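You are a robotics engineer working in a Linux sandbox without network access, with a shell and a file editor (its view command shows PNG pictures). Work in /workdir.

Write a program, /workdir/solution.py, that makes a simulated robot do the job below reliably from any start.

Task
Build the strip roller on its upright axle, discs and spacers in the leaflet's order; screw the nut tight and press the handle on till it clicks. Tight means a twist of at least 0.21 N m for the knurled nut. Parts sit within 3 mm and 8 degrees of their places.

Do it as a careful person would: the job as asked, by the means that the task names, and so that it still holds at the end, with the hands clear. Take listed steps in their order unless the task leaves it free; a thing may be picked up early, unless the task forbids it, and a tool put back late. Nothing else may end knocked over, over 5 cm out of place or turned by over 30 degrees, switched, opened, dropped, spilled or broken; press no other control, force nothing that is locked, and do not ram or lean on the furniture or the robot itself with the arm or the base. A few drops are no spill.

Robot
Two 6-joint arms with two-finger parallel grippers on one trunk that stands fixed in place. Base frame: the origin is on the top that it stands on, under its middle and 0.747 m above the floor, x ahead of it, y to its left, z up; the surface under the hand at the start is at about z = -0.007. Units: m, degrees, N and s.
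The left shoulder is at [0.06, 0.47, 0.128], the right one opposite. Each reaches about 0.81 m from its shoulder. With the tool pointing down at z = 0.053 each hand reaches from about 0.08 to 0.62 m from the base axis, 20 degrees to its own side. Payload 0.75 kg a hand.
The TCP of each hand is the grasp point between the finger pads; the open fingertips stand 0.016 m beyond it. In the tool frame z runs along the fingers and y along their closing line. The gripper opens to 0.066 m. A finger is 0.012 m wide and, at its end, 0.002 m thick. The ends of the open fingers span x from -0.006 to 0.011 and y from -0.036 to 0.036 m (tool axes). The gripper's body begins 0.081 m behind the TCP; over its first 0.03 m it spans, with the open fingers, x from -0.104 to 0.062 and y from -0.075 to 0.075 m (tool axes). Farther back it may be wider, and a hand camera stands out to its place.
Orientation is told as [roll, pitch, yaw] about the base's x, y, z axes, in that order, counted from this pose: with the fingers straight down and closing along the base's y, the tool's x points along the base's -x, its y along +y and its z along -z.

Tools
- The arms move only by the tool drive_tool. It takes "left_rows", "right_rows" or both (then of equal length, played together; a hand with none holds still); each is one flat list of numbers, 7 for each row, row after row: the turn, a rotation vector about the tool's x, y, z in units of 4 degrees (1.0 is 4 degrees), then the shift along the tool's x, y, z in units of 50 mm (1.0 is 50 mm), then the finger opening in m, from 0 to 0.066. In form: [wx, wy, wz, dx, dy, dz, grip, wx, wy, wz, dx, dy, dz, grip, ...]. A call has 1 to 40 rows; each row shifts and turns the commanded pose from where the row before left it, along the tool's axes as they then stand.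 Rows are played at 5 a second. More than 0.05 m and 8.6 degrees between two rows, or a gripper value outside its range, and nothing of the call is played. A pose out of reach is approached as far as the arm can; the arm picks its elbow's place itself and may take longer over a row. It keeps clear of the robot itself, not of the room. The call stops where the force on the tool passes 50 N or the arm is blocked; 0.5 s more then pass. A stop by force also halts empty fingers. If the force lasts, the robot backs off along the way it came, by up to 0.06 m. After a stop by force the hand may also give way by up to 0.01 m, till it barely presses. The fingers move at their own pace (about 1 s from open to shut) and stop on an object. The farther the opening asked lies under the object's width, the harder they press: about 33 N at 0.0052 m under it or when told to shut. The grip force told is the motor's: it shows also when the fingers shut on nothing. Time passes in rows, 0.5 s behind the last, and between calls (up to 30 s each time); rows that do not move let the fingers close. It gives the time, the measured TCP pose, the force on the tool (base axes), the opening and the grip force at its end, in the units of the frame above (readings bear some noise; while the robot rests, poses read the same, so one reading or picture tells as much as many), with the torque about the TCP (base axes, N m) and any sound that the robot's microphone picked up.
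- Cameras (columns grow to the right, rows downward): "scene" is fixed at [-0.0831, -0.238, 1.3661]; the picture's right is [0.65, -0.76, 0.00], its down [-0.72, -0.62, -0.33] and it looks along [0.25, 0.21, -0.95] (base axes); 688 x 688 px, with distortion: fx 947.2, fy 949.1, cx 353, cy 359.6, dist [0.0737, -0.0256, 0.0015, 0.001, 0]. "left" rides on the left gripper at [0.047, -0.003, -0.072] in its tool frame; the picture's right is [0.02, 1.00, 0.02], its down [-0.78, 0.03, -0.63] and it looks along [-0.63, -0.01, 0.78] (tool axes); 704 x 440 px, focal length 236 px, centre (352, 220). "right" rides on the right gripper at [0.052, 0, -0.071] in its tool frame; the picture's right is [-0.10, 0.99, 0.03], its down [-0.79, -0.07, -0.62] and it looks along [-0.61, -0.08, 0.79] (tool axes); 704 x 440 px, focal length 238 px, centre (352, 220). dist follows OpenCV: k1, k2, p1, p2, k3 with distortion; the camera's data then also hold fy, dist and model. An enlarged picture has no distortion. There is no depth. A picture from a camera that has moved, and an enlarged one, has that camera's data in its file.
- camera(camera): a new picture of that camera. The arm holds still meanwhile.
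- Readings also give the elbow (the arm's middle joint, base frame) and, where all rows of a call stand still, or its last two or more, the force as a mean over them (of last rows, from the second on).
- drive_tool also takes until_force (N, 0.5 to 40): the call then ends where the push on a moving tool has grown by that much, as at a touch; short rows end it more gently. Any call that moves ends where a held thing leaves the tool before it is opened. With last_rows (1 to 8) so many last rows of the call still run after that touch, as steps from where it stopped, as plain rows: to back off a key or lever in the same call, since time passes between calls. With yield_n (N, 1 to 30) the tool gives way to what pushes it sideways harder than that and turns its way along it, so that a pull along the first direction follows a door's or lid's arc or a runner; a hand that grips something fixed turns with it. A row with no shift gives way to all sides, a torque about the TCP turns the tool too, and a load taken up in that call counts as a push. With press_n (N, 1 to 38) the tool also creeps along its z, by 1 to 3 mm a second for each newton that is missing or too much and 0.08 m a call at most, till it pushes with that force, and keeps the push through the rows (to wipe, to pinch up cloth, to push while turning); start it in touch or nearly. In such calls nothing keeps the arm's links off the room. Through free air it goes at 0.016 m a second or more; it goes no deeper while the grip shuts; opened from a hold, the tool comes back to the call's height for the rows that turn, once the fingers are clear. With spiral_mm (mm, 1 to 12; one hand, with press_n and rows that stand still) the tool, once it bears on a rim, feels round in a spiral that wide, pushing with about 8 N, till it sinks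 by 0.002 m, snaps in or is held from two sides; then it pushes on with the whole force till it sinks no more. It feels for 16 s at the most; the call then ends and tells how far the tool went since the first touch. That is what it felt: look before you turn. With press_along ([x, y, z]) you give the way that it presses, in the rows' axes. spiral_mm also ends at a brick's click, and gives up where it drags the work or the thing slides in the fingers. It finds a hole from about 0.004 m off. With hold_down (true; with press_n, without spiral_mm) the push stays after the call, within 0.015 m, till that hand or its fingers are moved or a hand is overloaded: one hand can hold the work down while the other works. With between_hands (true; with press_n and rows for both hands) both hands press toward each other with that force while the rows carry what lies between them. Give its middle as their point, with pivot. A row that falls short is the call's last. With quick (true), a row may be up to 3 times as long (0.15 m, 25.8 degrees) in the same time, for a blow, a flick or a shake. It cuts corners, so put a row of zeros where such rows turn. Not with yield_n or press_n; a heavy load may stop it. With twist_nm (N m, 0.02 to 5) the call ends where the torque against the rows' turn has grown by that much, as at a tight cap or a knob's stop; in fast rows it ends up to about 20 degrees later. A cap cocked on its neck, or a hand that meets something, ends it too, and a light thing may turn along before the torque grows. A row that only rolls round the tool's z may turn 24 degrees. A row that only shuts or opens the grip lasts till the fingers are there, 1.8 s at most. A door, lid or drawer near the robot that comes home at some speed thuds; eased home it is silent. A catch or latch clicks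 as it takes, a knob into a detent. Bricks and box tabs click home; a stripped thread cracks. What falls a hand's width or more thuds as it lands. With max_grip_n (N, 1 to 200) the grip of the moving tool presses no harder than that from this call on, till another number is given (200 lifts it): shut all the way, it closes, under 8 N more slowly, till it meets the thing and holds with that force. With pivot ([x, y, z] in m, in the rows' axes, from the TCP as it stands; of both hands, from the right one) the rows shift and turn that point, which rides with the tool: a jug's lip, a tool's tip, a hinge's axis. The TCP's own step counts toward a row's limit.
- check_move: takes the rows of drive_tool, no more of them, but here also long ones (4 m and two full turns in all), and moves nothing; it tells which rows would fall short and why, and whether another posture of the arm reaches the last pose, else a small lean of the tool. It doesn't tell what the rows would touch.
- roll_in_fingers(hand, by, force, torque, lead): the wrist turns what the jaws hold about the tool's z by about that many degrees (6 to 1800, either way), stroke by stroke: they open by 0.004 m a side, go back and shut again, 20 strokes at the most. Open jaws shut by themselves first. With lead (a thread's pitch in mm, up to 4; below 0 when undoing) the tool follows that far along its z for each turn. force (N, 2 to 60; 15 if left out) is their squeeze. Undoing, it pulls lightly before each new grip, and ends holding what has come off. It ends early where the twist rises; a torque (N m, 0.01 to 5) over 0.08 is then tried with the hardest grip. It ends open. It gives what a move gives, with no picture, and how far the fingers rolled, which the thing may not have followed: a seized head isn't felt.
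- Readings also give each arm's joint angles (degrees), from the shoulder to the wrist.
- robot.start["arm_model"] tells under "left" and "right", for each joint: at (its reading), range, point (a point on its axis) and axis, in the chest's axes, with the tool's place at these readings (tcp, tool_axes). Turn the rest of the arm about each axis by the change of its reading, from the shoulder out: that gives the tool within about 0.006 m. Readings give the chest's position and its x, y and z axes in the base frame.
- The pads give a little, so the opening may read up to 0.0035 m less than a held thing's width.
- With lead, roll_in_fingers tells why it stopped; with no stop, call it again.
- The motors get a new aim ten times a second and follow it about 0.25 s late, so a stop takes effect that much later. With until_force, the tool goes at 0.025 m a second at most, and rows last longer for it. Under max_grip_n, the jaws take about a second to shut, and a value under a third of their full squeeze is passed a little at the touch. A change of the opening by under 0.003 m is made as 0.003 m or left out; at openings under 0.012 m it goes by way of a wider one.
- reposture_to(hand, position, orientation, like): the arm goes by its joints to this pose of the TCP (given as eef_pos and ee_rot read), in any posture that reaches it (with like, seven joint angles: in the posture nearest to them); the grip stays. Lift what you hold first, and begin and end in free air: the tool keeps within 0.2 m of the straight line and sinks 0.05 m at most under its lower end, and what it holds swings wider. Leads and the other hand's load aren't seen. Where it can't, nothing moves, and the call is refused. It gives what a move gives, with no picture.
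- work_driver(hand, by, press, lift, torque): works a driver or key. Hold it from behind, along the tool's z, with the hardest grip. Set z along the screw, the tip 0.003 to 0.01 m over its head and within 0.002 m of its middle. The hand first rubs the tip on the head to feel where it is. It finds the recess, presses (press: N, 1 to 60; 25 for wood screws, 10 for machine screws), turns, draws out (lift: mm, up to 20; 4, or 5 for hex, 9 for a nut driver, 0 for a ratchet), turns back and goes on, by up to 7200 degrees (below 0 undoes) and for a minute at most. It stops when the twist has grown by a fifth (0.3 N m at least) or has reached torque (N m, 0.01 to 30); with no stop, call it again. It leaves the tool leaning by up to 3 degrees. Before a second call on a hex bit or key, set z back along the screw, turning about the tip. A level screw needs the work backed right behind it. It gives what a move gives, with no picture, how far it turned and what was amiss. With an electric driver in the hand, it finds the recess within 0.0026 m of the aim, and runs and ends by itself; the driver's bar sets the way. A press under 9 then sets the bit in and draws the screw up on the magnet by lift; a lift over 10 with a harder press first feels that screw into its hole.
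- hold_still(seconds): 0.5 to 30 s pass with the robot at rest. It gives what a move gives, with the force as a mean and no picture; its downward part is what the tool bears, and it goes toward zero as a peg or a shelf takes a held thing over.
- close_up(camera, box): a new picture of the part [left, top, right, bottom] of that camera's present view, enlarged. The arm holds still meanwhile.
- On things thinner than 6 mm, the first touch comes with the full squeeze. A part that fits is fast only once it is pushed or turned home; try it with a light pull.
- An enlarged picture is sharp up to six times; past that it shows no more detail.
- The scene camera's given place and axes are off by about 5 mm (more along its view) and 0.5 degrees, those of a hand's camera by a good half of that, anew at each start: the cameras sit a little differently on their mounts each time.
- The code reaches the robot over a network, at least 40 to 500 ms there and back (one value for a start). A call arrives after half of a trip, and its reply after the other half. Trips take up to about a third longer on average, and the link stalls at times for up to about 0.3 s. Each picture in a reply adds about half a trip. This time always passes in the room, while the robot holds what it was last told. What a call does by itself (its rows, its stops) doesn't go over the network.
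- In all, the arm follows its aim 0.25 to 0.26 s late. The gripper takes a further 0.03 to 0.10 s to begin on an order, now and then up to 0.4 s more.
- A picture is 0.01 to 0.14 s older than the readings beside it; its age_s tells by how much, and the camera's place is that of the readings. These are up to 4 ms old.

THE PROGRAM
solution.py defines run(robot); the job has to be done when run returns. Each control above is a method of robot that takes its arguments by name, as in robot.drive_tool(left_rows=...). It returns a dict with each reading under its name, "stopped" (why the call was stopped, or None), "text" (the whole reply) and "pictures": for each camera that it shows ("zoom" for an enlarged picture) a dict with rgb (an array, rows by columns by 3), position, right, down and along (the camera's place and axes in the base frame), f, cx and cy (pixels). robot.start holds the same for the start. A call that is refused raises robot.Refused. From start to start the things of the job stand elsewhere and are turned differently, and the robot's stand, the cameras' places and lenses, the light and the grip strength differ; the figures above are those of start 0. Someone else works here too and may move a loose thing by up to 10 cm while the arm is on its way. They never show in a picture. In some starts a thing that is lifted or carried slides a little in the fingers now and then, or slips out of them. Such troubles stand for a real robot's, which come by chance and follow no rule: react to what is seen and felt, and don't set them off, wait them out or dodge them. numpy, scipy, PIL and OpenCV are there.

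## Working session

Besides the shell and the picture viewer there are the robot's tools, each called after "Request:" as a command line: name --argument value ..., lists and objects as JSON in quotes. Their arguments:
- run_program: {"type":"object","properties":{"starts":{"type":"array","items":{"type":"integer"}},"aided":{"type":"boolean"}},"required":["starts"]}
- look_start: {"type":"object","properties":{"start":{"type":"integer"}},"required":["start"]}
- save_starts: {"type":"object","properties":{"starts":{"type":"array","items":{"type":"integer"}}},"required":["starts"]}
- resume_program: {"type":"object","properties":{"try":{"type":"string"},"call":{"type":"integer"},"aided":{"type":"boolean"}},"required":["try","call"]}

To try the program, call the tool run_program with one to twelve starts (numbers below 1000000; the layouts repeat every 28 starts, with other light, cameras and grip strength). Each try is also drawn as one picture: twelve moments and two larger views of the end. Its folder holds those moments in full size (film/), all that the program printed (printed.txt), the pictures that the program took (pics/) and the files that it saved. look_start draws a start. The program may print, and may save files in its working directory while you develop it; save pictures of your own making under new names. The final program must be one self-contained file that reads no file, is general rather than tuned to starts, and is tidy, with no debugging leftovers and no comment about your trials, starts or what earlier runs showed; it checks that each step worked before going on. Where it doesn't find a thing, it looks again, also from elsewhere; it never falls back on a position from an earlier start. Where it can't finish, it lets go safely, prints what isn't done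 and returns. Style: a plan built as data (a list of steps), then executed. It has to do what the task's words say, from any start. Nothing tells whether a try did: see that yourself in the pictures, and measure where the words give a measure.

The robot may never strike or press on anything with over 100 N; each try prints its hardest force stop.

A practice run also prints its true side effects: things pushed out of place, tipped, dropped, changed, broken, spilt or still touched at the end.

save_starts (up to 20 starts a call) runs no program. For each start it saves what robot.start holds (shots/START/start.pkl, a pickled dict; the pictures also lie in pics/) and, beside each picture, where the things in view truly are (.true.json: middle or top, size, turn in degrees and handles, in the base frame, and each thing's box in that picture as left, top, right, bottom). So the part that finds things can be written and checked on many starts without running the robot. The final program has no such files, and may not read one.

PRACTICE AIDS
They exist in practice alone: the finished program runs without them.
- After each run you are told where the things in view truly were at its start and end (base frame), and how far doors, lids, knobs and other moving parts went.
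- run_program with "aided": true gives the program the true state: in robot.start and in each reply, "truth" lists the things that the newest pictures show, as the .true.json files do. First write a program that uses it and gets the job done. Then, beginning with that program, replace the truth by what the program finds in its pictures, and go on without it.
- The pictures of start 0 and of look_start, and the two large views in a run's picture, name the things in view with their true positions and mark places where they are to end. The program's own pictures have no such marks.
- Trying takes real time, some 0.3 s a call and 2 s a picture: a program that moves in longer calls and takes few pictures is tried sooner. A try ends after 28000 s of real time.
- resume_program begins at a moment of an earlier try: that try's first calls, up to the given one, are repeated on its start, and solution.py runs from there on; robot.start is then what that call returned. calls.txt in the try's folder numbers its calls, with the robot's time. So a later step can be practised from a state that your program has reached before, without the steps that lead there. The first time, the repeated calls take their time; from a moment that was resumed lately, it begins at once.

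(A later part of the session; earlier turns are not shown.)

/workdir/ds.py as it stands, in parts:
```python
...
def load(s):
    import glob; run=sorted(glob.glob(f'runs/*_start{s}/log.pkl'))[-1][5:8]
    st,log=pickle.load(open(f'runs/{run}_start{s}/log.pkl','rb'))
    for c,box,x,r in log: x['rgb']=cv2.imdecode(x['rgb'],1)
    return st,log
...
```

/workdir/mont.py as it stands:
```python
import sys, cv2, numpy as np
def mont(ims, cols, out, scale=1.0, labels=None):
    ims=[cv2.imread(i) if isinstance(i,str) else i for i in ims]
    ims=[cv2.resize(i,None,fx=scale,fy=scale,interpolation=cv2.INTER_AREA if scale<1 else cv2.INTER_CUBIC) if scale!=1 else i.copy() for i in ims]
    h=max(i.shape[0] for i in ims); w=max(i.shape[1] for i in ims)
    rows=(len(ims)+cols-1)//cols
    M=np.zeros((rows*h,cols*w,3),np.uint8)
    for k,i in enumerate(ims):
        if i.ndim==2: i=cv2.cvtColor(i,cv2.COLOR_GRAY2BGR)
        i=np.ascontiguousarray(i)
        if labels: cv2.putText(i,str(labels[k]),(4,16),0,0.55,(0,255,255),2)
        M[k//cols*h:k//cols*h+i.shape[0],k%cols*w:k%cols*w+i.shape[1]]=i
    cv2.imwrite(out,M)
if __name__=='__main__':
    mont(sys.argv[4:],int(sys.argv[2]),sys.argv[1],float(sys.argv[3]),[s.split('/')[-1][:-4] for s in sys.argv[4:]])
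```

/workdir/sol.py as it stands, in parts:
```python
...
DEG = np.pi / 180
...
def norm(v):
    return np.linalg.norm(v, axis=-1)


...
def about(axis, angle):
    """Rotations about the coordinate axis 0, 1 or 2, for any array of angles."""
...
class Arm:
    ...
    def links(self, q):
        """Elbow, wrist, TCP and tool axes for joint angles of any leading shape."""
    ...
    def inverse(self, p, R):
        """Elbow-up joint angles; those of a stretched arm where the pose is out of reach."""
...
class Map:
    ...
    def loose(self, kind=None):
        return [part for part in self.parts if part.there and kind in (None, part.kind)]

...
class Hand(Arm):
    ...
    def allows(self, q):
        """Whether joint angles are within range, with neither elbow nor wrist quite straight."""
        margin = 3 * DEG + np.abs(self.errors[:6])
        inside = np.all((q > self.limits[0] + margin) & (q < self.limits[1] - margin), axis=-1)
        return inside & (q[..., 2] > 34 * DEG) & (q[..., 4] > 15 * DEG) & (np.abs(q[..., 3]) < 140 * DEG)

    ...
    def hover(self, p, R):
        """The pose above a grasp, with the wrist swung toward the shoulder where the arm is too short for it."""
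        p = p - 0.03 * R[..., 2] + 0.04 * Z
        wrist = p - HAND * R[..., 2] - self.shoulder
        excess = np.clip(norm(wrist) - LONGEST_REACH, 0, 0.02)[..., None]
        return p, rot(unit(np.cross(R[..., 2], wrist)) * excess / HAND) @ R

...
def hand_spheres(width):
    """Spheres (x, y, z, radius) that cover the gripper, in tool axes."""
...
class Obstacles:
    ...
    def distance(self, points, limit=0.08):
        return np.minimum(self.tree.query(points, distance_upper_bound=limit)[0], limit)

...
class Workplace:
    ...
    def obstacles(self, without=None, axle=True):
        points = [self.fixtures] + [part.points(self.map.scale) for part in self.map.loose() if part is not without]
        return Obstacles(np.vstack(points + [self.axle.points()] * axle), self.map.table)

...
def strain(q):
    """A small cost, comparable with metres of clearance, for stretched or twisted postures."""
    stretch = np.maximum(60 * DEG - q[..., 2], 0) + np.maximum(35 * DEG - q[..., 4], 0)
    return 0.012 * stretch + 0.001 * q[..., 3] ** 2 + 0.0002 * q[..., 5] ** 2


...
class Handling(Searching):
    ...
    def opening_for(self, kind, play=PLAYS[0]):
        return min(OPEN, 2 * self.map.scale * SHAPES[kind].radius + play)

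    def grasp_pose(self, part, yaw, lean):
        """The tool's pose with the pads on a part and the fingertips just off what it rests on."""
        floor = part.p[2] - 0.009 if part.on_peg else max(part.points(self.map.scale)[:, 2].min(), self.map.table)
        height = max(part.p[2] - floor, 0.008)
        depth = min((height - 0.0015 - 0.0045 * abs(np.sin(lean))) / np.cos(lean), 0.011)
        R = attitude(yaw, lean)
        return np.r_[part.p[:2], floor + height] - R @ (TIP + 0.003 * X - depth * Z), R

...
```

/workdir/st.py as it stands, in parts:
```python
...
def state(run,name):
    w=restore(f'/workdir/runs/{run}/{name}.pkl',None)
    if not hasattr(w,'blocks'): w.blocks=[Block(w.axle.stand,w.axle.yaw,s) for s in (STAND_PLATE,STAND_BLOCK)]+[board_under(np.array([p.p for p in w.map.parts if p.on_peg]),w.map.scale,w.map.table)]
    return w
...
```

```bash
cd /workdir && cp -r src src_023 && grep -n "STAND_BLOCK =\|BOARD_" src/p4*.py | head -3; grep -n -A22 "^def find_rectangles" src/p4*.py;  grep -n -A16 "^def warm_map" src/p4*.py; sed -n '/^class Axle/,$p' src/p4*.py; cat > t60.py <<'E'
from st import *
def bd(b,points):
    beyond = np.abs((points - b.foot) @ about(2, b.yaw)) - b.size * [0.5, 0.5, 1]
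    return np.where(beyond.max(axis=-1) > 0, norm(np.maximum(beyond, 0)), beyond[..., :2].max(axis=-1))
w=state(sys.argv[1],'s0')
part=min(w.map.loose('collar'),key=lambda p:norm(p.p-w.axle.stand))
print('gap to plate',bd(w.blocks[0],part.p)*1e3-16*w.map.scale, w.axle.stand*1e3)
O=w.obstacles(without=part)
def parts(hand,q,width):
    S=hand_spheres(width); e,wr,p,R=hand.links(q)
    C=p[:,None]+S[:,:3]@np.swapaxes(R,1,2)
    g=np.min([O.distance(C)]+[bd(b,C) for b in w.blocks[:2]],axis=0)-S[:,3]
    fore = wr[:, None] + np.linspace(0.15, 1, 6)[:, None] * (e - wr)[:, None]
    return g[:,S[:,3]<.012].min(), g[:,S[:,3]>=.012].min(), O.distance(fore).min()-.04
for hand in w.hands:
  for play in (.018,.010,.006):
    res=[]
    for yaw in range(0,360,5):
        for lean in range(-35,56,5):
            p,R=w.grasp_pose(part,np.array([yaw*DEG]),lean*DEG)
            q=np.linspace(hand.inverse(p,R),hand.inverse(*hand.hover(p,R)),3)[:,0]
            if not hand.allows(q).all(): continue
            g=np.array(parts(hand,q,w.opening_for('collar',play)))*1e3
            res.append((min(3*g[0],*(g[1:]*np.where(g[1:]<0,3,1))),yaw,lean,*g,strain(q).max()*1e3))
    print(hand.name,play)
    for r in sorted(res)[::-1][:4]: print('   merit %.1f yaw %d lean %d finger %.1f body %.1f forearm %.1f strain %.1f'%r)
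E
OMP_NUM_THREADS=1 python3 t60.py 023_start92; OMP_NUM_THREADS=1 python3 t60.py 023_start94
```

```text
108:STAND_BLOCK = np.array([0.068, 0.076, 0.052])
109:BOARD_MARGIN, BOARD_HEIGHT = 0.031, 0.008
137:    return Block(foot, yaw, np.r_[np.ptp(rows, axis=0) + 2 * scale * BOARD_MARGIN, BOARD_HEIGHT])
53:def find_rectangles(grid, share, depth, width, yaws, count):
54-    """The places and turns at which a filled rectangle matches the map best, with their scores."""
55-    cell = grid[1, 0, 0] - grid[0, 0, 0]
56-    half = int(np.hypot(depth, width) / 2 / cell) + 6
57-    offsets = np.dstack([*np.mgrid[-half:half + 1, -half:half + 1] * cell])
58-    best, turn = np.zeros((2, *share.shape))
59-    for yaw in yaws:
60-        outside = np.max(np.abs(offsets @ about(2, yaw)[:2, :2]) - [depth / 2, width / 2], axis=-1)
61-        inner, outer = np.clip(-outside / cell, 0, 1), np.clip(outside / cell, 0, 1) * (outside < 0.008)
62-        score = cv2.filter2D(share ** 2, -1, inner / inner.sum() - outer / outer.sum())
63-        best, turn = np.maximum(score, best), np.where(score > best, yaw, turn)
64-    peaks = sorted(map(tuple, np.argwhere((best == cv2.dilate(best, np.ones((25, 25)))) & (best > 0.1))),
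65-                   key=lambda k: -best[k])
66-    return [(grid[k].copy(), turn[k], best[k]) for k in peaks[:count]]
67-
68-
69-def lying(yaw):
70-    """The axes of a part that lies on its side, its z pointing along the heading yaw."""
71-    return about(2, yaw) @ about(1, np.pi / 2)
72-
73-
74-ON_THE_LEVEL = np.diag([0.01, 0.01, 0.001]), [0.3 * Z]  # how a part that rests on something can shift and turn
75-
42:def warm_map(views, height, cell=0.002):
43-    """For each spot of a level plane, the share of the pictures that show it in a warm colour."""
44-    grid = lattice([*TABLE_LOW, height], [*TABLE_HIGH, height], cell)[:, :, 0]
45-    warm, seen = np.zeros((2, *grid.shape[:2]), np.float32)
46-    for view in views:
47-        sees = view.sees(grid)
48-        warm += sees & is_warm(view, grid)
49-        seen += sees
50-    return grid, warm / np.maximum(seen, 1)
51-
52-
53-def find_rectangles(grid, share, depth, width, yaws, count):
54-    """The places and turns at which a filled rectangle matches the map best, with their scores."""
55-    cell = grid[1, 0, 0] - grid[0, 0, 0]
56-    half = int(np.hypot(depth, width) / 2 / cell) + 6
57-    offsets = np.dstack([*np.mgrid[-half:half + 1, -half:half + 1] * cell])
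58-    best, turn = np.zeros((2, *share.shape))
class Axle:
    """The line from the middle of the axle's flange to its tip, and the parts stacked on it."""

    def __init__(self, stand, yaw, scale):
        self.stand, self.yaw, self.scale = stand, yaw, scale
        self.length = scale * (SHAFT_LENGTH + THREAD_LENGTH)
        self.foot = stand + scale * FLANGE_HEIGHT * Z
        self.tip = self.foot + self.length * Z
        self.stack = []
        self.gap = 0.0  # how far the topmost part stands above its seat

    @property
    def up(self):
        return unit(self.tip - self.foot)

    @property
    def axes(self):
        return swing(Z, self.up) @ about(2, self.yaw)

    @property
    def levels(self):
        """The heights over the flange at which the parts meet."""
        levels = np.cumsum([0.0] + [self.scale * SHAPES[kind].height for kind in self.stack])
        return np.r_[levels[:-1], levels[-1] + self.gap]

    @property
    def top(self):
        return self.foot + self.levels[-1] * self.up

    def fit(self, views, reach):
        """Moves the line sideways to where the pictures show it; gives the share of edges found."""
        shoulder, filled = self.scale * SHAFT_LENGTH, self.levels[-1]
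        rods = [(self.scale * SHAFT_RADIUS, filled + 0.004, shoulder - 0.004),
                (self.scale * THREAD_RADIUS, max(shoulder, filled) + 0.004, self.length - 0.004)]

        def placed(points, x):
            share = points[:, 2:] / self.length
            foot, tip = self.foot + np.r_[x[:2] + x[2:4], 0], self.tip + np.r_[x[:2], 0]
            return points * [1, 1, 0] * (1 + x[4]) + foot * (1 - share) + tip * share

        def model(view, x):
            side, pieces = unit(np.cross(self.tip - view.c, Z)), []
            for k, (radius, low, high) in itertools.product((-1, 1), rods):
                if high > low + 0.005:
                    line = box_points(low * Z, high * Z, 0.001) + k * radius * side
                    pieces.append((line, segment(view, *placed(line[[0, -1]], x), len(line))[1]))
            body, normals = map(np.vstack, zip(*pieces))
            keep = view.sees(placed(body, x)) | (body[:, 2] > shoulder)
            return lambda y: placed(body[keep], y), normals[keep]

        x, support = fit_edges(views, model, [reach, reach] + [0.0003 if self.stack else 0.002] * 2 + [0.03], reach)
        if support > 0.5:
            self.foot, self.tip = placed(np.outer([0, self.length], Z), x)
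        return support

    def points(self):
        """Points on the axle and on what it carries."""
        rods = [(self.scale * SHAFT_RADIUS, 0.0, self.length), (0.018, -0.025, 0.0)]
        rods += [(self.scale * SHAPES[kind].radius * (1.3 if SHAPES[kind].square else 1.0), low, high)
                 for kind, low, high in zip(self.stack, self.levels, self.levels[1:])]
        return np.vstack([circle(radius, 0.0, int(900 * radius) + 2) + self.foot + height * self.up
                          for radius, low, high in rods for height in lattice([low], [high], 0.006)])
gap to plate 5.998143073446158 [382.  -42.   -5.7]
left 0.018
   merit -21.1 yaw 240 lean 35 finger -7.0 body 7.2 forearm 40.0 strain 6.0
   merit -21.1 yaw 60 lean -35 finger -7.0 body 3.3 forearm 40.0 strain 5.8
   merit -21.1 yaw 240 lean 40 finger -7.0 body 6.0 forearm 40.0 strain 5.7
   merit -21.2 yaw 240 lean 45 finger -7.1 body -2.5 forearm 40.0 strain 5.7
left 0.01
   merit -10.9 yaw 240 lean 35 finger -3.6 body 6.9 forearm 40.0 strain 6.0
   merit -10.9 yaw 60 lean -35 finger -3.6 body 3.3 forearm 40.0 strain 5.8
   merit -10.9 yaw 240 lean 40 finger -3.6 body 6.0 forearm 40.0 strain 5.7
   merit -11.0 yaw 240 lean 45 finger -3.7 body -2.5 forearm 40.0 strain 5.7
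left 0.006
   merit -5.8 yaw 240 lean 35 finger -1.9 body 7.0 forearm 40.0 strain 6.0
   merit -5.8 yaw 60 lean -35 finger -1.9 body 3.3 forearm 40.0 strain 5.8
   merit -5.8 yaw 240 lean 40 finger -1.9 body 6.0 forearm 40.0 strain 5.7
   merit -7.5 yaw 240 lean 45 finger -1.9 body -2.5 forearm 40.0 strain 5.7
right 0.018
   merit -10.5 yaw 135 lean 25 finger -3.5 body -2.1 forearm 40.0 strain 6.0
   merit -10.5 yaw 315 lean -25 finger -3.5 body -2.1 forearm 40.0 strain 5.9
   merit -10.5 yaw 315 lean -30 finger -3.5 body 0.2 forearm 40.0 strain 6.1
   merit -10.5 yaw 135 lean 30 finger -3.5 body 0.2 forearm 40.0 strain 6.2
right 0.01
   merit -1.8 yaw 135 lean 25 finger -0.6 body 0.8 forearm 40.0 strain 6.0
   merit -1.8 yaw 315 lean -25 finger -0.6 body 0.8 forearm 40.0 strain 5.9
   merit -1.8 yaw 315 lean -30 finger -0.6 body 2.6 forearm 40.0 strain 6.1
   merit -1.8 yaw 135 lean 30 finger -0.6 body 3.1 forearm 40.0 strain 6.2
right 0.006
   merit 2.6 yaw 315 lean -30 finger 0.9 body 2.6 forearm 40.0 strain 6.1
   merit 2.6 yaw 135 lean 30 finger 0.9 body 4.6 forearm 40.0 strain 6.2
   merit 2.3 yaw 135 lean 25 finger 0.9 body 2.3 forearm 40.0 strain 6.0
   merit 2.3 yaw 315 lean -25 finger 0.9 body 2.3 forearm 40.0 strain 5.9
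gap to plate 9.875385397003935 [356.   50.   -2.2]
left 0.018
   merit 12.4 yaw 160 lean 10 finger 12.1 body 12.4 forearm 39.0 strain 6.1
   merit 12.4 yaw 165 lean 5 finger 14.1 body 12.4 forearm 31.6 strain 3.4
   merit 11.2 yaw 170 lean 0 finger 14.2 body 11.2 forearm 24.9 strain 1.5
   merit 10.2 yaw 165 lean 10 finger 14.2 body 10.2 forearm 40.0 strain 5.8
left 0.01
   merit 13.7 yaw 160 lean 10 finger 13.4 body 13.7 forearm 39.0 strain 6.1
   merit 13.1 yaw 165 lean 5 finger 15.0 body 13.1 forearm 31.6 strain 3.4
   merit 11.2 yaw 170 lean 0 finger 16.8 body 11.2 forearm 24.9 strain 1.5
   merit 10.8 yaw 150 lean 15 finger 9.6 body 10.8 forearm 39.1 strain 6.7
left 0.006
   merit 14.4 yaw 160 lean 10 finger 14.0 body 14.4 forearm 39.0 strain 6.1
   merit 13.1 yaw 165 lean 5 finger 15.5 body 13.1 forearm 31.6 strain 3.4
   merit 11.6 yaw 150 lean 15 finger 10.6 body 11.6 forearm 39.1 strain 6.7
   merit 11.4 yaw 155 lean 10 finger 12.0 body 11.4 forearm 36.8 strain 6.3
right 0.018
   merit -31.6 yaw 110 lean 50 finger -5.3 body -10.5 forearm 40.0 strain 4.2
   merit -32.2 yaw 110 lean 45 finger -5.3 body -10.7 forearm 40.0 strain 4.7
   merit -34.8 yaw 110 lean 40 finger -5.3 body -11.6 forearm 40.0 strain 5.6
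   merit -38.9 yaw 105 lean 35 finger -8.1 body -13.0 forearm 40.0 strain 5.1
right 0.01
   merit -21.1 yaw 110 lean 45 finger -1.6 body -7.0 forearm 40.0 strain 4.7
   merit -24.2 yaw 110 lean 40 finger -1.6 body -8.1 forearm 40.0 strain 5.6
   merit -31.6 yaw 110 lean 50 finger -1.6 body -10.5 forearm 40.0 strain 4.2
   merit -33.5 yaw 105 lean 55 finger -2.4 body -11.2 forearm 40.0 strain 2.5
right 0.006
   merit -15.5 yaw 110 lean 45 finger 0.3 body -5.2 forearm 40.0 strain 4.7
   merit -18.8 yaw 110 lean 40 finger 0.3 body -6.3 forearm 40.0 strain 5.6
   merit -29.4 yaw 105 lean 45 finger -1.3 body -9.8 forearm 40.0 strain 3.2
   merit -29.6 yaw 105 lean 35 finger -2.4 body -9.9 forearm 40.0 strain 5.1
```

```bash
cd /workdir && ls shots | head -40 | tr '\n' ' '; ls shots/8 shots/8/pics 2>/dev/null; python3 - <<'E'
import json,glob
for s in (8,10):
    for f in glob.glob(f'/workdir/shots/{s}/pics/*.true.json'):
        d=json.load(open(f))
        L=d if isinstance(d,list) else d.get('things',d)
        print(s,f.split('/')[-1],[(t.get('middle')) for t in L if 'collar' in t.get('name','')])
E
for r in runs/*_start{36,64,66,38}; do echo $r; grep "pick collar" $r/log.txt | sed 's/  */ /g'; done 2>/dev/null
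```

```text
0 1 10 11 12 13 14 15 16 17 18 19 2 20 21 22 23 24 25 26 27 3 4 5 6 7 8 9 shots/8:
pics
start.pkl

shots/8/pics:
000_left.json
000_left.png
000_left.true.json
000_right.json
000_right.png
000_right.true.json
000_scene.json
000_scene.png
000_scene.true.json
8 000_scene.true.json [None, None]
8 000_right.true.json [None, None]
8 000_left.true.json [None, None]
10 000_scene.true.json [None, None]
10 000_right.true.json [None, None]
10 000_left.true.json [None, None]
runs/008_start36
runs/019_start64
158 332s pick collar [287.4 -43.9 -1.9] right 340.0 35.0 18.77
runs/019_start66
161 367s pick collar [182.3 -78.3 -0.7] left 250.0 35.0 18.21
572 1088s pick collar [425.4 75.5 -0.7] left 220.0 30.0 -7.15
runs/*_start38
```

```bash
cd /workdir && sed -n '112,$p' src/p8*.py
```

```text
        offsets = box_points([0.01, -0.06, -0.06], [0.06, 0.04, 0.02], 0.01)
        places = p + offsets @ level
        q, thread = hand.inverse(places, R), self.axle.tip - np.outer([0.003, 0.012, 0.022], Z)
        good = hand.has_in_view((thread - places[:, None]) @ R).all(axis=1)
        good &= self.obstacles().clearance(hand, q) > 0.018
        return q[good][np.argsort(norm((offsets[good] - 0.038 * X) * [2, 1, 1]))[:1]]

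    def line_up(self, hand):
        """Looks at the axle from two sides, and brings the held part right over its tip."""
        axle = self.axle
        turn = self.best_turn(hand, hand.load, self.axle_target(hand.load.kind), self.obstacles())[0]
        views = []
        for side in (1, -1):
            for q in self.viewpoint(hand, *self.on_axle(hand, 0.025, turn), side):
                self.travel(hand, q, CLOSE_BY if views else FAR_ROUND)
                views += [hand.look(around(axle.tip - 0.02 * Z, 0.035))] + ([] if axle.stack else [hand.look()])
        before = axle.tip  #DBG
        reaches = [0.004] if axle.stack else [0.004, 0.008, 0.014]
        found = bool(views) and any(axle.fit(views, reach) > 0.5 for reach in reaches)
        for view in views: snap('axle', view, foot=axle.foot, tip=axle.tip)  #DBG
        say('  axle', found, len(views), (axle.tip - before) * 1e3, axle.tip * 1e3, axle.up[:2] / DEG)  #DBG
        if not found and not axle.stack:
            raise Trouble("the axle's tip is not to be seen")
        self.travel(hand, hand.inverse(*self.on_axle(hand, 0.018, turn)), CLOSE_BY)
        self.check_load(hand)
        return turn

    def thread(self, hand, turn):
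        """Lowers the held part over the tip, and on as far as the hand can go with it."""
        axle, load = self.axle, hand.load
        aside = 0.0015 * heading(2.4 * self.misses) * (self.misses > 1)
        (above, below), R = self.on_axle(hand, np.array([0.004, -0.012]), turn)
        hand.settle(above + aside, R, [0.0007, 0.0007, 0.002])
        hand.heard_click = False
        hand.move(below + aside, R, speed=0.1, touching=True)
        say('  lower', (hand.pose[0] - below) * 1e3, hand.force, hand.lead / DEG)  #DBG
        self.check_load(hand)
        p, R = load.part_pose(*hand.pose)
        mouth = p - self.half_height(load.kind) * R[:, 2] - axle.tip
        if mouth[2] > -0.005 or norm(mouth[:2]) > 0.005 or angle_between(R[:, 2], axle.up) > 15 * DEG:
            self.misses += 1
            raise Trouble(f"the {load.kind} did not go over the axle's tip")
        heights = np.linspace(-0.012, axle.levels[-1] + 0.001 - axle.length, 60)
        path = hand.inverse(*self.on_axle(hand, heights, turn))
        room = Obstacles(axle.tip[None], -1.0).clearance(hand, path, fine=True, width=OPEN)
        room = np.minimum(room, self.obstacles(axle=False).clearance(hand, path, fine=True))
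        p, R = hand.forward(path[np.sum(np.minimum.accumulate(room[1:]) > 0.012)])
        for _ in range(3):
            if not hand.move(p, R, speed=0.2, touching=True, until_force=18):
                break
        say('  lower', (axle.tip - load.part_pose(p, R)[0])[2] * 1e3, (hand.pose[0] - p) * 1e3, hand.force, hand.lead / DEG)  #DBG

    def way_out(self, hand, p, R):
        """The place to which open fingers can draw back in a straight line from around the axle."""
        back = -unit((R[:, 2] - 0.2 * R[:, 0]) * [1, 1, 0])
        places = p + np.array([[0.06, 0.01], [0.045, 0.005], [0.015, 0.05], [-0.055, 0.01], [0, 0.012]]) @ [back, Z]
        q = hand.inverse(np.linspace(p, places, 4)[1:], R)
        room = self.obstacles(axle=False).clearance(hand, q).min(axis=0)
        return places[np.argmax(np.minimum(room, 0.012))]

    def back_off(self, hand, kind):
        """Opens the fingers and takes them away from the axle."""
        hand.load = None
        hand.relax()
        hand.grip(self.opening_for(kind))
        hand.move(self.way_out(hand, *hand.pose), hand.pose[1])

    def sight_on_axle(self, hand, kind, seat, slack=0.0):
        """How far over a given seat a hand's camera sees a part on the axle, or None if it sees none."""
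        axle, shape = self.axle, SHAPES[kind]
        seat = seat + self.half_height(kind) * axle.up
        view = hand.look(around(seat + slack / 2 * Z, np.hypot(shape.radius, shape.height / 2) + 0.008 + slack / 2))
        places = seat + box_points(-0.002 * Z, (0.002 + slack) * Z, 0.002)
        turns = axle.axes @ about(2, np.arange(-40, 50, 10) * DEG if shape.square else [0])
        poses = [seek_part([view], kind, axle.scale, place[None], turns)[0] for place in places]
        freedom = np.diag([0.001, 0.001, 0.002]), [0.1 * Z] * shape.square
        p, _, support = fit_closely([view], kind, axle.scale, poses, *freedom)
        R = _  #DBG
        snap('seat', view, kind=kind, p=p, R=R, scale=axle.scale, seat=seat); say('  seat', (p - seat) * 1e3, support, rotvec(R @ axle.axes.T)[2] / DEG)  #DBG
        *aside, rise = p - seat
        return rise if support > 0.55 and norm(aside) < 0.005 and -0.0035 < rise < 0.0035 + slack else None

    def take_note_of(self, kind, hand=None):
        """Whether the next part has come to rest on the axle; if so, it is counted in."""
        axle, slack = self.axle, SLACK.get(kind, 0.0)
        for _ in range(3):
            hand = hand or self.go_to_see(self.hands, axle.top + self.half_height(kind) * Z, 0.15,
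                                          lambda sight, _: -np.abs(sight[:, 2] + 0.45), 0.045)
            rise = self.sight_on_axle(hand, kind, axle.top, slack) if hand else None
            if rise is not None:
                correction = axle.gap + (0.0 if slack else 0.4 * rise)
                axle.foot, axle.tip = axle.foot + correction * Z, axle.tip + correction * Z
                axle.stack.append(kind)
                axle.gap, self.misses, self.tried = rise if slack else 0.0, 0, []
                return True
            hand = None
        return False

    def comb_axle(self, kind):
        """Runs the fingers down both sides of the thread, in case a part hangs askew on it."""
        axle, obstacles, width = self.axle, self.obstacles(axle=False), 0.018
        lowest = max(-0.045, axle.levels[-1] + 2 * self.half_height(kind) + 0.012 - axle.length)
        R = attitude(ALL_ROUND, BEST_LEAN)
        p = axle.tip + np.outer([max(lowest, 0) + 0.04, lowest], axle.up)[:, None] - R @ (TIP + 0.003 * X)
        merits = np.array([merit_of(hand, hand.inverse(p, R), obstacles, width) for hand in self.hands])
        hand, k = self.hands[merits.max(axis=1).argmax()], merits.max(axis=0).argmax()
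        hand.opening = width
        self.travel(hand, hand.inverse(p[0, k], R[k]))
        hand.settle(p[0, k], R[k], [0.001, 0.001, 0.003])
        hand.move(p[1, k], R[k], speed=0.1, touching=True, until_force=15)
        hand.move(p[0, k], R[k], speed=0.2)

    def slide_on(self, kind):
        if any(lost == kind and norm((p - self.axle.tip)[:2]) < 0.04 for lost, p in self.lost[-1:]):
            for combed in (False, True):
                if self.take_note_of(kind):
                    self.lost.pop()
                    return
                if not combed:
                    self.comb_axle(kind)
        self.find_lost()
        hand = self.fetch(kind)
        self.thread(hand, self.line_up(hand))
        self.lost.append((kind, self.axle.tip))
        self.back_off(hand, kind)
        if not self.take_note_of(kind, hand):
            raise Trouble(f"the {kind} is not to be seen on its seat")
        self.lost.pop()

    # Fastening

    def stroke_poses(self, yaws, lean):
        """The tool's poses as it follows the nut from one heading through the others."""
        nut = Part("nut", self.axle.top + (0.0015 - self.half_height("nut")) * Z)
        p, R = self.grasp_pose(nut, yaws, lean)
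        return p + np.outer((yaws - yaws[0]) / (2 * np.pi) * THREAD_PITCH, Z), R

    def widest_stroke(self):
        """The hand, headings and lean with which the nut can be turned farthest in one go."""
        obstacles, strokes = self.obstacles(axle=False), []
        for hand, lean in itertools.product(self.hands, LEANS[LEANS >= 0]):
            yaws = bearing_of(self.axle.tip - hand.shoulder) + np.arange(160 * DEG, -161 * DEG, -STROKE_STEP)
            q = hand.inverse(*self.stroke_poses(yaws, lean))
            runs, count = ndimage.label((obstacles.clearance(hand, q) > 0.015) & (q[:, 2] > 45 * DEG))
            strokes += [(hand, yaws[runs == k + 1], lean) for k in range(count)]
        if not any(len(stroke[1]) > 5 for stroke in strokes):
            raise Trouble("no hand has room to turn the nut")
        return max(strokes, key=lambda stroke: len(stroke[1]))

    def strokes(self, kind, count, short=False):
        """Sets the open fingers around the nut time after time; yields the hand and a clockwise stroke."""
        axle = self.axle
        hand, yaws, lean = self.widest_stroke()
        say('strokes', hand.name, yaws[[0, -1]] / DEG, lean / DEG)  #DBG
        p, R = self.stroke_poses(yaws, lean)
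        hand.opening, middle = self.opening_for(kind), len(yaws) // 2
        self.travel(hand, hand.inverse(self.way_out(hand, p[middle], R[middle]), R[middle]))
        self.descend(hand, p[middle], R[middle])
        yaws = yaws[middle - 2:middle + 11] if short else yaws
        for _ in range(count):
            path = hand.inverse(*self.stroke_poses(yaws, lean))
            hand.follow(path[norm(path - hand.q).argmin()::-1], speed=1.3)
            rise = self.sight_on_axle(hand, kind, axle.top - 2 * self.half_height(kind) * axle.up)
            axle.gap += -THREAD_PITCH * np.ptp(yaws) / (2 * np.pi) if rise is None else rise
            p, R = self.stroke_poses(yaws, lean)
            hand.settle(p[0], R[0], [0.002, 0.002, 0.0015])
            yield hand, hand.inverse(p, R)
            hand.grip(self.opening_for(kind))

    def screw_down(self, kind):
        """Runs the nut down its thread with a light grip, till it is snug or sinks no more."""
        gaps = []
        for hand, path in self.strokes(kind, 30):
            gaps += [self.axle.gap] * len(path)
            a_turn = int(2 * np.pi / STROKE_STEP)
            if len(gaps) > a_turn + len(path) and gaps[-1] > gaps[-a_turn - len(path)] - THREAD_PITCH / 3:
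                break
            hand.grip(0.0, RUNNING_GRIP)
            stop = {"twist_nm": SNUG_TWIST} if self.axle.gap < 0.0025 else {}
            if hand.follow(path, speed=1.3, touching=True, **stop):
                break
            say('stroke', self.axle.gap * 1e3, hand.width * 1e3, (hand.pose[0] - hand.forward(path[-1])[0]) * 1e3, hand.force, hand.torque * 100, tru(self.robot, 'nut'))  #DBG
        self.back_off(hand, kind)
        if self.axle.gap > 0.0045:
            raise Trouble(f"the {kind} has not run down its thread")

    def twists(self, hand, path):
        """Makes a stroke step by step, and yields the twist about the axle that is read after each."""
        for q in path[1:]:
            hand.follow([q], touching=True)
            yield (hand.torque + np.cross(hand.pose[0] - self.axle.top, hand.force)) @ self.axle.up

    def tighten(self, kind):
        """Turns the nut with a firm grip till it has held against an ample twist in two strokes."""
        strokes = self.strokes(kind, 16, short=True)
        friction, held = np.median(list(self.twists(*next(strokes)))), [0.0]
        for hand, path in strokes:
            hand.grip(0.0)
            twists = np.zeros(0)
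            for twist in self.twists(hand, path):
                twists = np.append(twists, twist - friction)
                if twists[-1] > MOST_TWIST or np.sum(twists > SNUG_TWIST) > 6:  # by then the pads are slipping
                    break
            say('tight', friction * 100, twists * 100, hand.width * 1e3, hand.force, tru(self.robot, 'nut'))  #DBG
            held = sorted(held + [twists.max()])
            if held[-2] > AMPLE_TWIST:
                break
        self.back_off(hand, kind)
        if held[-2] < LEAST_TWIST:
            raise Trouble(f"the {kind} does not get tight")

    def press_pose(self):
        """The hand and pose that put the shut fingertips on the handle, in the arm's stiffest plane."""
        obstacles, choices = self.obstacles(axle=False), []
        for hand, lean in itertools.product(self.hands, np.arange(10, 66, 5) * DEG):
            R = attitude(bearing_of(self.axle.top - hand.shoulder), lean)
            p = self.axle.top - R @ (TIP + 0.007 * X)
            merit = merit_of(hand, hand.inverse(p + np.outer([0, 0.035], Z), R), obstacles, 0.0)
            choices.append((merit - 0.005 * abs(lean - BEST_LEAN), hand, p, R))
        return max(choices, key=lambda choice: choice[0])[1:]

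    def press_home(self, kind):
        """Presses on the handle harder and harder till it clicks."""
        if any(hand.heard_click for hand in self.hands) and self.axle.gap < 0.003:
            return
        hand, p, R = self.press_pose()
        hand.opening, hand.heard_click = 0.0, False
        self.travel(hand, hand.inverse(p + 0.035 * Z, R))
        hand.settle(p + 0.006 * Z, R, [0.001, 0.001, 0.002])
        hand.move(p - 0.004 * Z, R, speed=0.1, touching=True)
        say('press', hand.name, hand.q / DEG, (hand.pose[0] - p) * 1e3, hand.force)  #DBG
        extra = np.zeros(3)
        for force in PRESS_FORCES:
            drift = hand.pose[0] - p
            slid_off = norm(drift[:2]) > 0.009 or -drift[2] > self.axle.gap + 0.008
            if hand.heard_click or slid_off or norm(hand.force) > 44:
                break
            hand.push(p + drift[2] * Z, R, extra - force * Z)
            extra += 0.4 * np.clip(hand.force - force * Z, -6, 6)
            say('push', force, (hand.pose[0] - p) * 1e3, rotvec(hand.pose[1] @ R.T) / DEG, hand.force, hand.lead / DEG)  #DBG
        hand.relax()
        hand.move(p + 0.035 * Z, R)
        if not hand.heard_click:
            raise Trouble(f"the {kind} did not click")

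    # Getting out of trouble

    def recover(self):
        """Takes the working hand out into free air."""
        hand = self.active
        if hand is None:
            return
        hand.relax()
        hand.grip(hand.opening)
        p, R = hand.pose
        at_axle = norm((p - self.axle.tip)[:2]) < 0.03
        if not self.feel_load(hand):
            if at_axle:
                self.back_off(hand, "disc")
            elif p[2] < self.map.table + 0.05:
                hand.move(p + 0.04 * Z, R)
        elif at_axle:
            hand.move(*self.on_axle(hand, 0.025, hand.load.part_pose(p, R)[1]), speed=0.2)

    def put_away(self, _hands):
        self.empty_hands()
        self.park()


# ----------------------------------------------------------------------------- the plan

ATTEMPTS = 8


@dataclass(frozen=True)
class Step:
    action: str
    kind: str

    def __str__(self):
        return f"{self.action.replace('_', ' ')} {self.kind}"


def make_plan(spacers):
    rings = ["collar", "disc"] + [kind for spacer in spacers for kind in (spacer, "disc")] + ["collar"]
    return [Step("make_room_around", "axle")] + [Step("slide_on", kind) for kind in rings] + [
        Step("slide_on", "nut"), Step("screw_down", "nut"), Step("tighten", "nut"),
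        Step("slide_on", "handle"), Step("press_home", "handle")]


def execute(job, plan, troubles):
    """Carries the steps out in their order; gives those that are left."""
    for done, step in enumerate(plan):
        for _ in range(ATTEMPTS):
            try:
                getattr(job, step.action)(step.kind)
                break
            except troubles as trouble:
                print(f"{step}: {trouble}")
                oops(job)  #DBG
                with contextlib.suppress(*troubles):
                    job.recover()
        else:
            return plan[done:]
        save(job, 't%d' % (21 - len(plan) + done + (step.kind == 'hands')))  #DBG
    return []


def run(robot):
    troubles = (Trouble, robot.Refused)
    for _ in range(2):
        job = Assembly(robot)
        try:
            job.survey()
            plan = make_plan(job.read_leaflet())
            break
        except troubles as trouble:
            print(f"Looking the table over: {trouble}")
            oops(job)  #DBG
    else:
        print("Not done: the whole roller.")
        return
    left = execute(job, plan, troubles)
    left += execute(job, [Step("put_away", "hands")], troubles)
    print("Not done: " + ", ".join(map(str, left)) if left else "The strip roller is built.")
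```

```bash
cd /workdir && cat dbg.py xf.py; cat ed.py; grep -n -A3 "^def circle" src/p*.py; grep -n -B1 -A22 "^class Part" src/p3*.py; grep -n -A12 "def ground\|def vacant" src/p7*.py | head -50
```

```text
import pickle, time, traceback
np.set_printoptions(precision=1,suppress=True,linewidth=200)
LOG=open('log.txt','w') if __name__!='soldbg' else None; SNAP=[]; CALLS=[0,0.0]
def say(*a): print('%d %.0fs'%tuple(CALLS),*[round(float(x),2) if isinstance(x,(float,np.floating)) else x for x in a],file=LOG,flush=True)
def snap(tag,view,**k):
    pic=dict(view.picture); pic['rgb']=cv2.imencode('.png',pic['rgb'])[1]
    with open('snap.pkl','ab') as f: pickle.dump(dict(tag=tag,call=CALLS[0],cam=view.carrier.name,errors=view.carrier.errors.copy(),white=view.carrier.white,width=view.width,pic=pic,**k),f)
class Rec:
    def __init__(s,r): s.r=r; s.truth=[]; s.start=r.start; s.Refused=r.Refused; pickle.dump(dict(r.start),open('start.pkl','wb'))
    def __getattr__(s,n):
        def f(**k):
            r=getattr(s.r,n)(**k); CALLS[0]+=1; CALLS[1]=r.get('clock',CALLS[1])
            extra=[l for l in r['text'].split('\n') if l and not l.startswith(('left_','right_','chest','clock','left joints','right joints','truth','stops so far'))]
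            if n not in('camera','close_up') and (extra or r['stopped']): say(n,extra)
            if 'truth' in r: s.truth=r['truth']
            return r
        return f
class Pk(pickle.Pickler):
    def persistent_id(s,o):
        if isinstance(o,Rec): return 'robot'
        if isinstance(o,type) and globals().get(o.__name__) is o and o.__module__==__name__: return o.__name__
def save(w,name):
    v=w.views
    if name!='s0': w.views=[]
    else:
        for x in v: x.__dict__.pop('tones',None); x.__dict__.pop('fingers',None)
    with open(f'{name}.pkl','wb') as f: Pk(f).dump(w)
    say('saved',name); w.views=v
def restore(path,robot):
    class U(pickle.Unpickler):
        def persistent_load(s,i): return robot if i=='robot' else globals()[i]
    return U(open(path,'rb')).load()
def moved(*a):
    with open('moves.pkl','ab') as f: pickle.dump(a,f)
def oops(w):
    say('EXC',' | '.join(l.strip() for l in traceback.format_exc().split('\n') if not set(l)<=set(' ~^'))[-(250 if 'Trouble' in traceback.format_exc()[-300:] else 700):]); save(w,'exc')
def resume(robot,run,name):
    robot=Rec(robot); w=restore(f'/workdir/runs/{run}/{name}.pkl',robot)
    for h in w.hands: h.note(robot.start)
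    robot.start=pickle.load(open(f'/workdir/runs/{run}/start.pkl','rb')); pickle.dump(robot.start,open('start.pkl','wb'))
    return robot,w
def tru(robot,name):
    T=getattr(robot,'truth',[]); T=T.get('things',[]) if isinstance(T,dict) else T
    return [(t.get('centre'),t.get('yaw',t.get('turn')),t.get('tilt')) for t in T if name in t['name']]

_run=run
def run(robot):
    t=time.time()
    try: _run(Rec(robot))
    except Exception: say('CRASH',traceback.format_exc()[-900:]); raise
    say('finished',time.time()-t,time.process_time())
def sub(f,a,b,n=1):
    import glob
    f=f if '.' in f else glob.glob(f'/workdir/src/{f}*.py')[0]
    s=open(f).read(); assert a in s,(f,a); assert n==0 or s.count(a)==n,(f,a,s.count(a)); open(f,'w').write(s.replace(a,b))
def between(f,a,b,new):
    import glob
    f=f if '.' in f else glob.glob(f'/workdir/src/{f}*.py')[0]
    s=open(f).read(); assert s.count(a)==1,(f,a,s.count(a)); i=s.index(a); j=s.index(b,i+1) if b else len(s); open(f,'w').write(s[:i]+new+s[j:])
src/p1_kinematics.py:88:def circle(radius, z=0.0, count=48):
src/p1_kinematics.py-89-    return heading(np.linspace(0, 2 * np.pi, count, endpoint=False)) * radius + z * Z
src/p1_kinematics.py-90-
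src/p1_kinematics.py-91-
8-@dataclass(eq=False)
9:class Part:
10-    """A part at rest in one place; once it moves it becomes a new one."""
11-    kind: str
12-    p: np.ndarray
13-    R: np.ndarray = field(default_factory=lambda: np.eye(3))
14-    on_peg: bool = False
15-    there: bool = True
16-    hues: list = field(default_factory=list)
17-
18-    @property
19-    def upright(self):
20-        return self.R[2, 2] > 0.7
21-
22-    @property
23-    def hue(self):
24-        return np.percentile(self.hues, 30)
25-
26-    def points(self, scale):
27-        return scale * SHAPES[self.kind].surface @ self.R.T + self.p
28-
29-
30-class Map:
31-    """The parts on the table and the cameras' errors, adjusted together to all sightings."""
19:    def vacant(self, kind, places):
20-        """Whether places are on the table, and apart from the axle, the known parts and, but for a disc, the pegs."""
21-        taken = [part.p for part in self.map.parts if part.there or part.on_peg and kind != "disc"]
22-        return on_table(places) & (cKDTree(np.array([self.axle.foot] + taken)[:, :2]).query(places[..., :2])[0] > 0.019)
23-
24:    def ground(self, points, margin=0.0):
25-        """The height of what is beneath points: the table, the board or the stand."""
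26-        return self.map.table + np.max([block.height_at(points, margin) for block in self.blocks], axis=0)
27-
28-    def lift_of(self, kind, p, R, margin):
29-        """How far a part in this pose would be above the ground."""
30-        points = Part(kind, p, R).points(self.map.scale)
31-        return np.min(points[:, 2] - self.ground(points, margin))
32-
33-    def stray_rings(self, view, kind):
34-        """Poses in which a picture shows an upright ring that is not on the map, with their scores."""
35-        scale, top = self.map.scale, self.map.rest_height(kind) + self.half_height(kind)
36-        rings = ring_candidates(view, [(kind, scale, top + ledge) for ledge in LEDGES if not SHAPES[kind].square])
```

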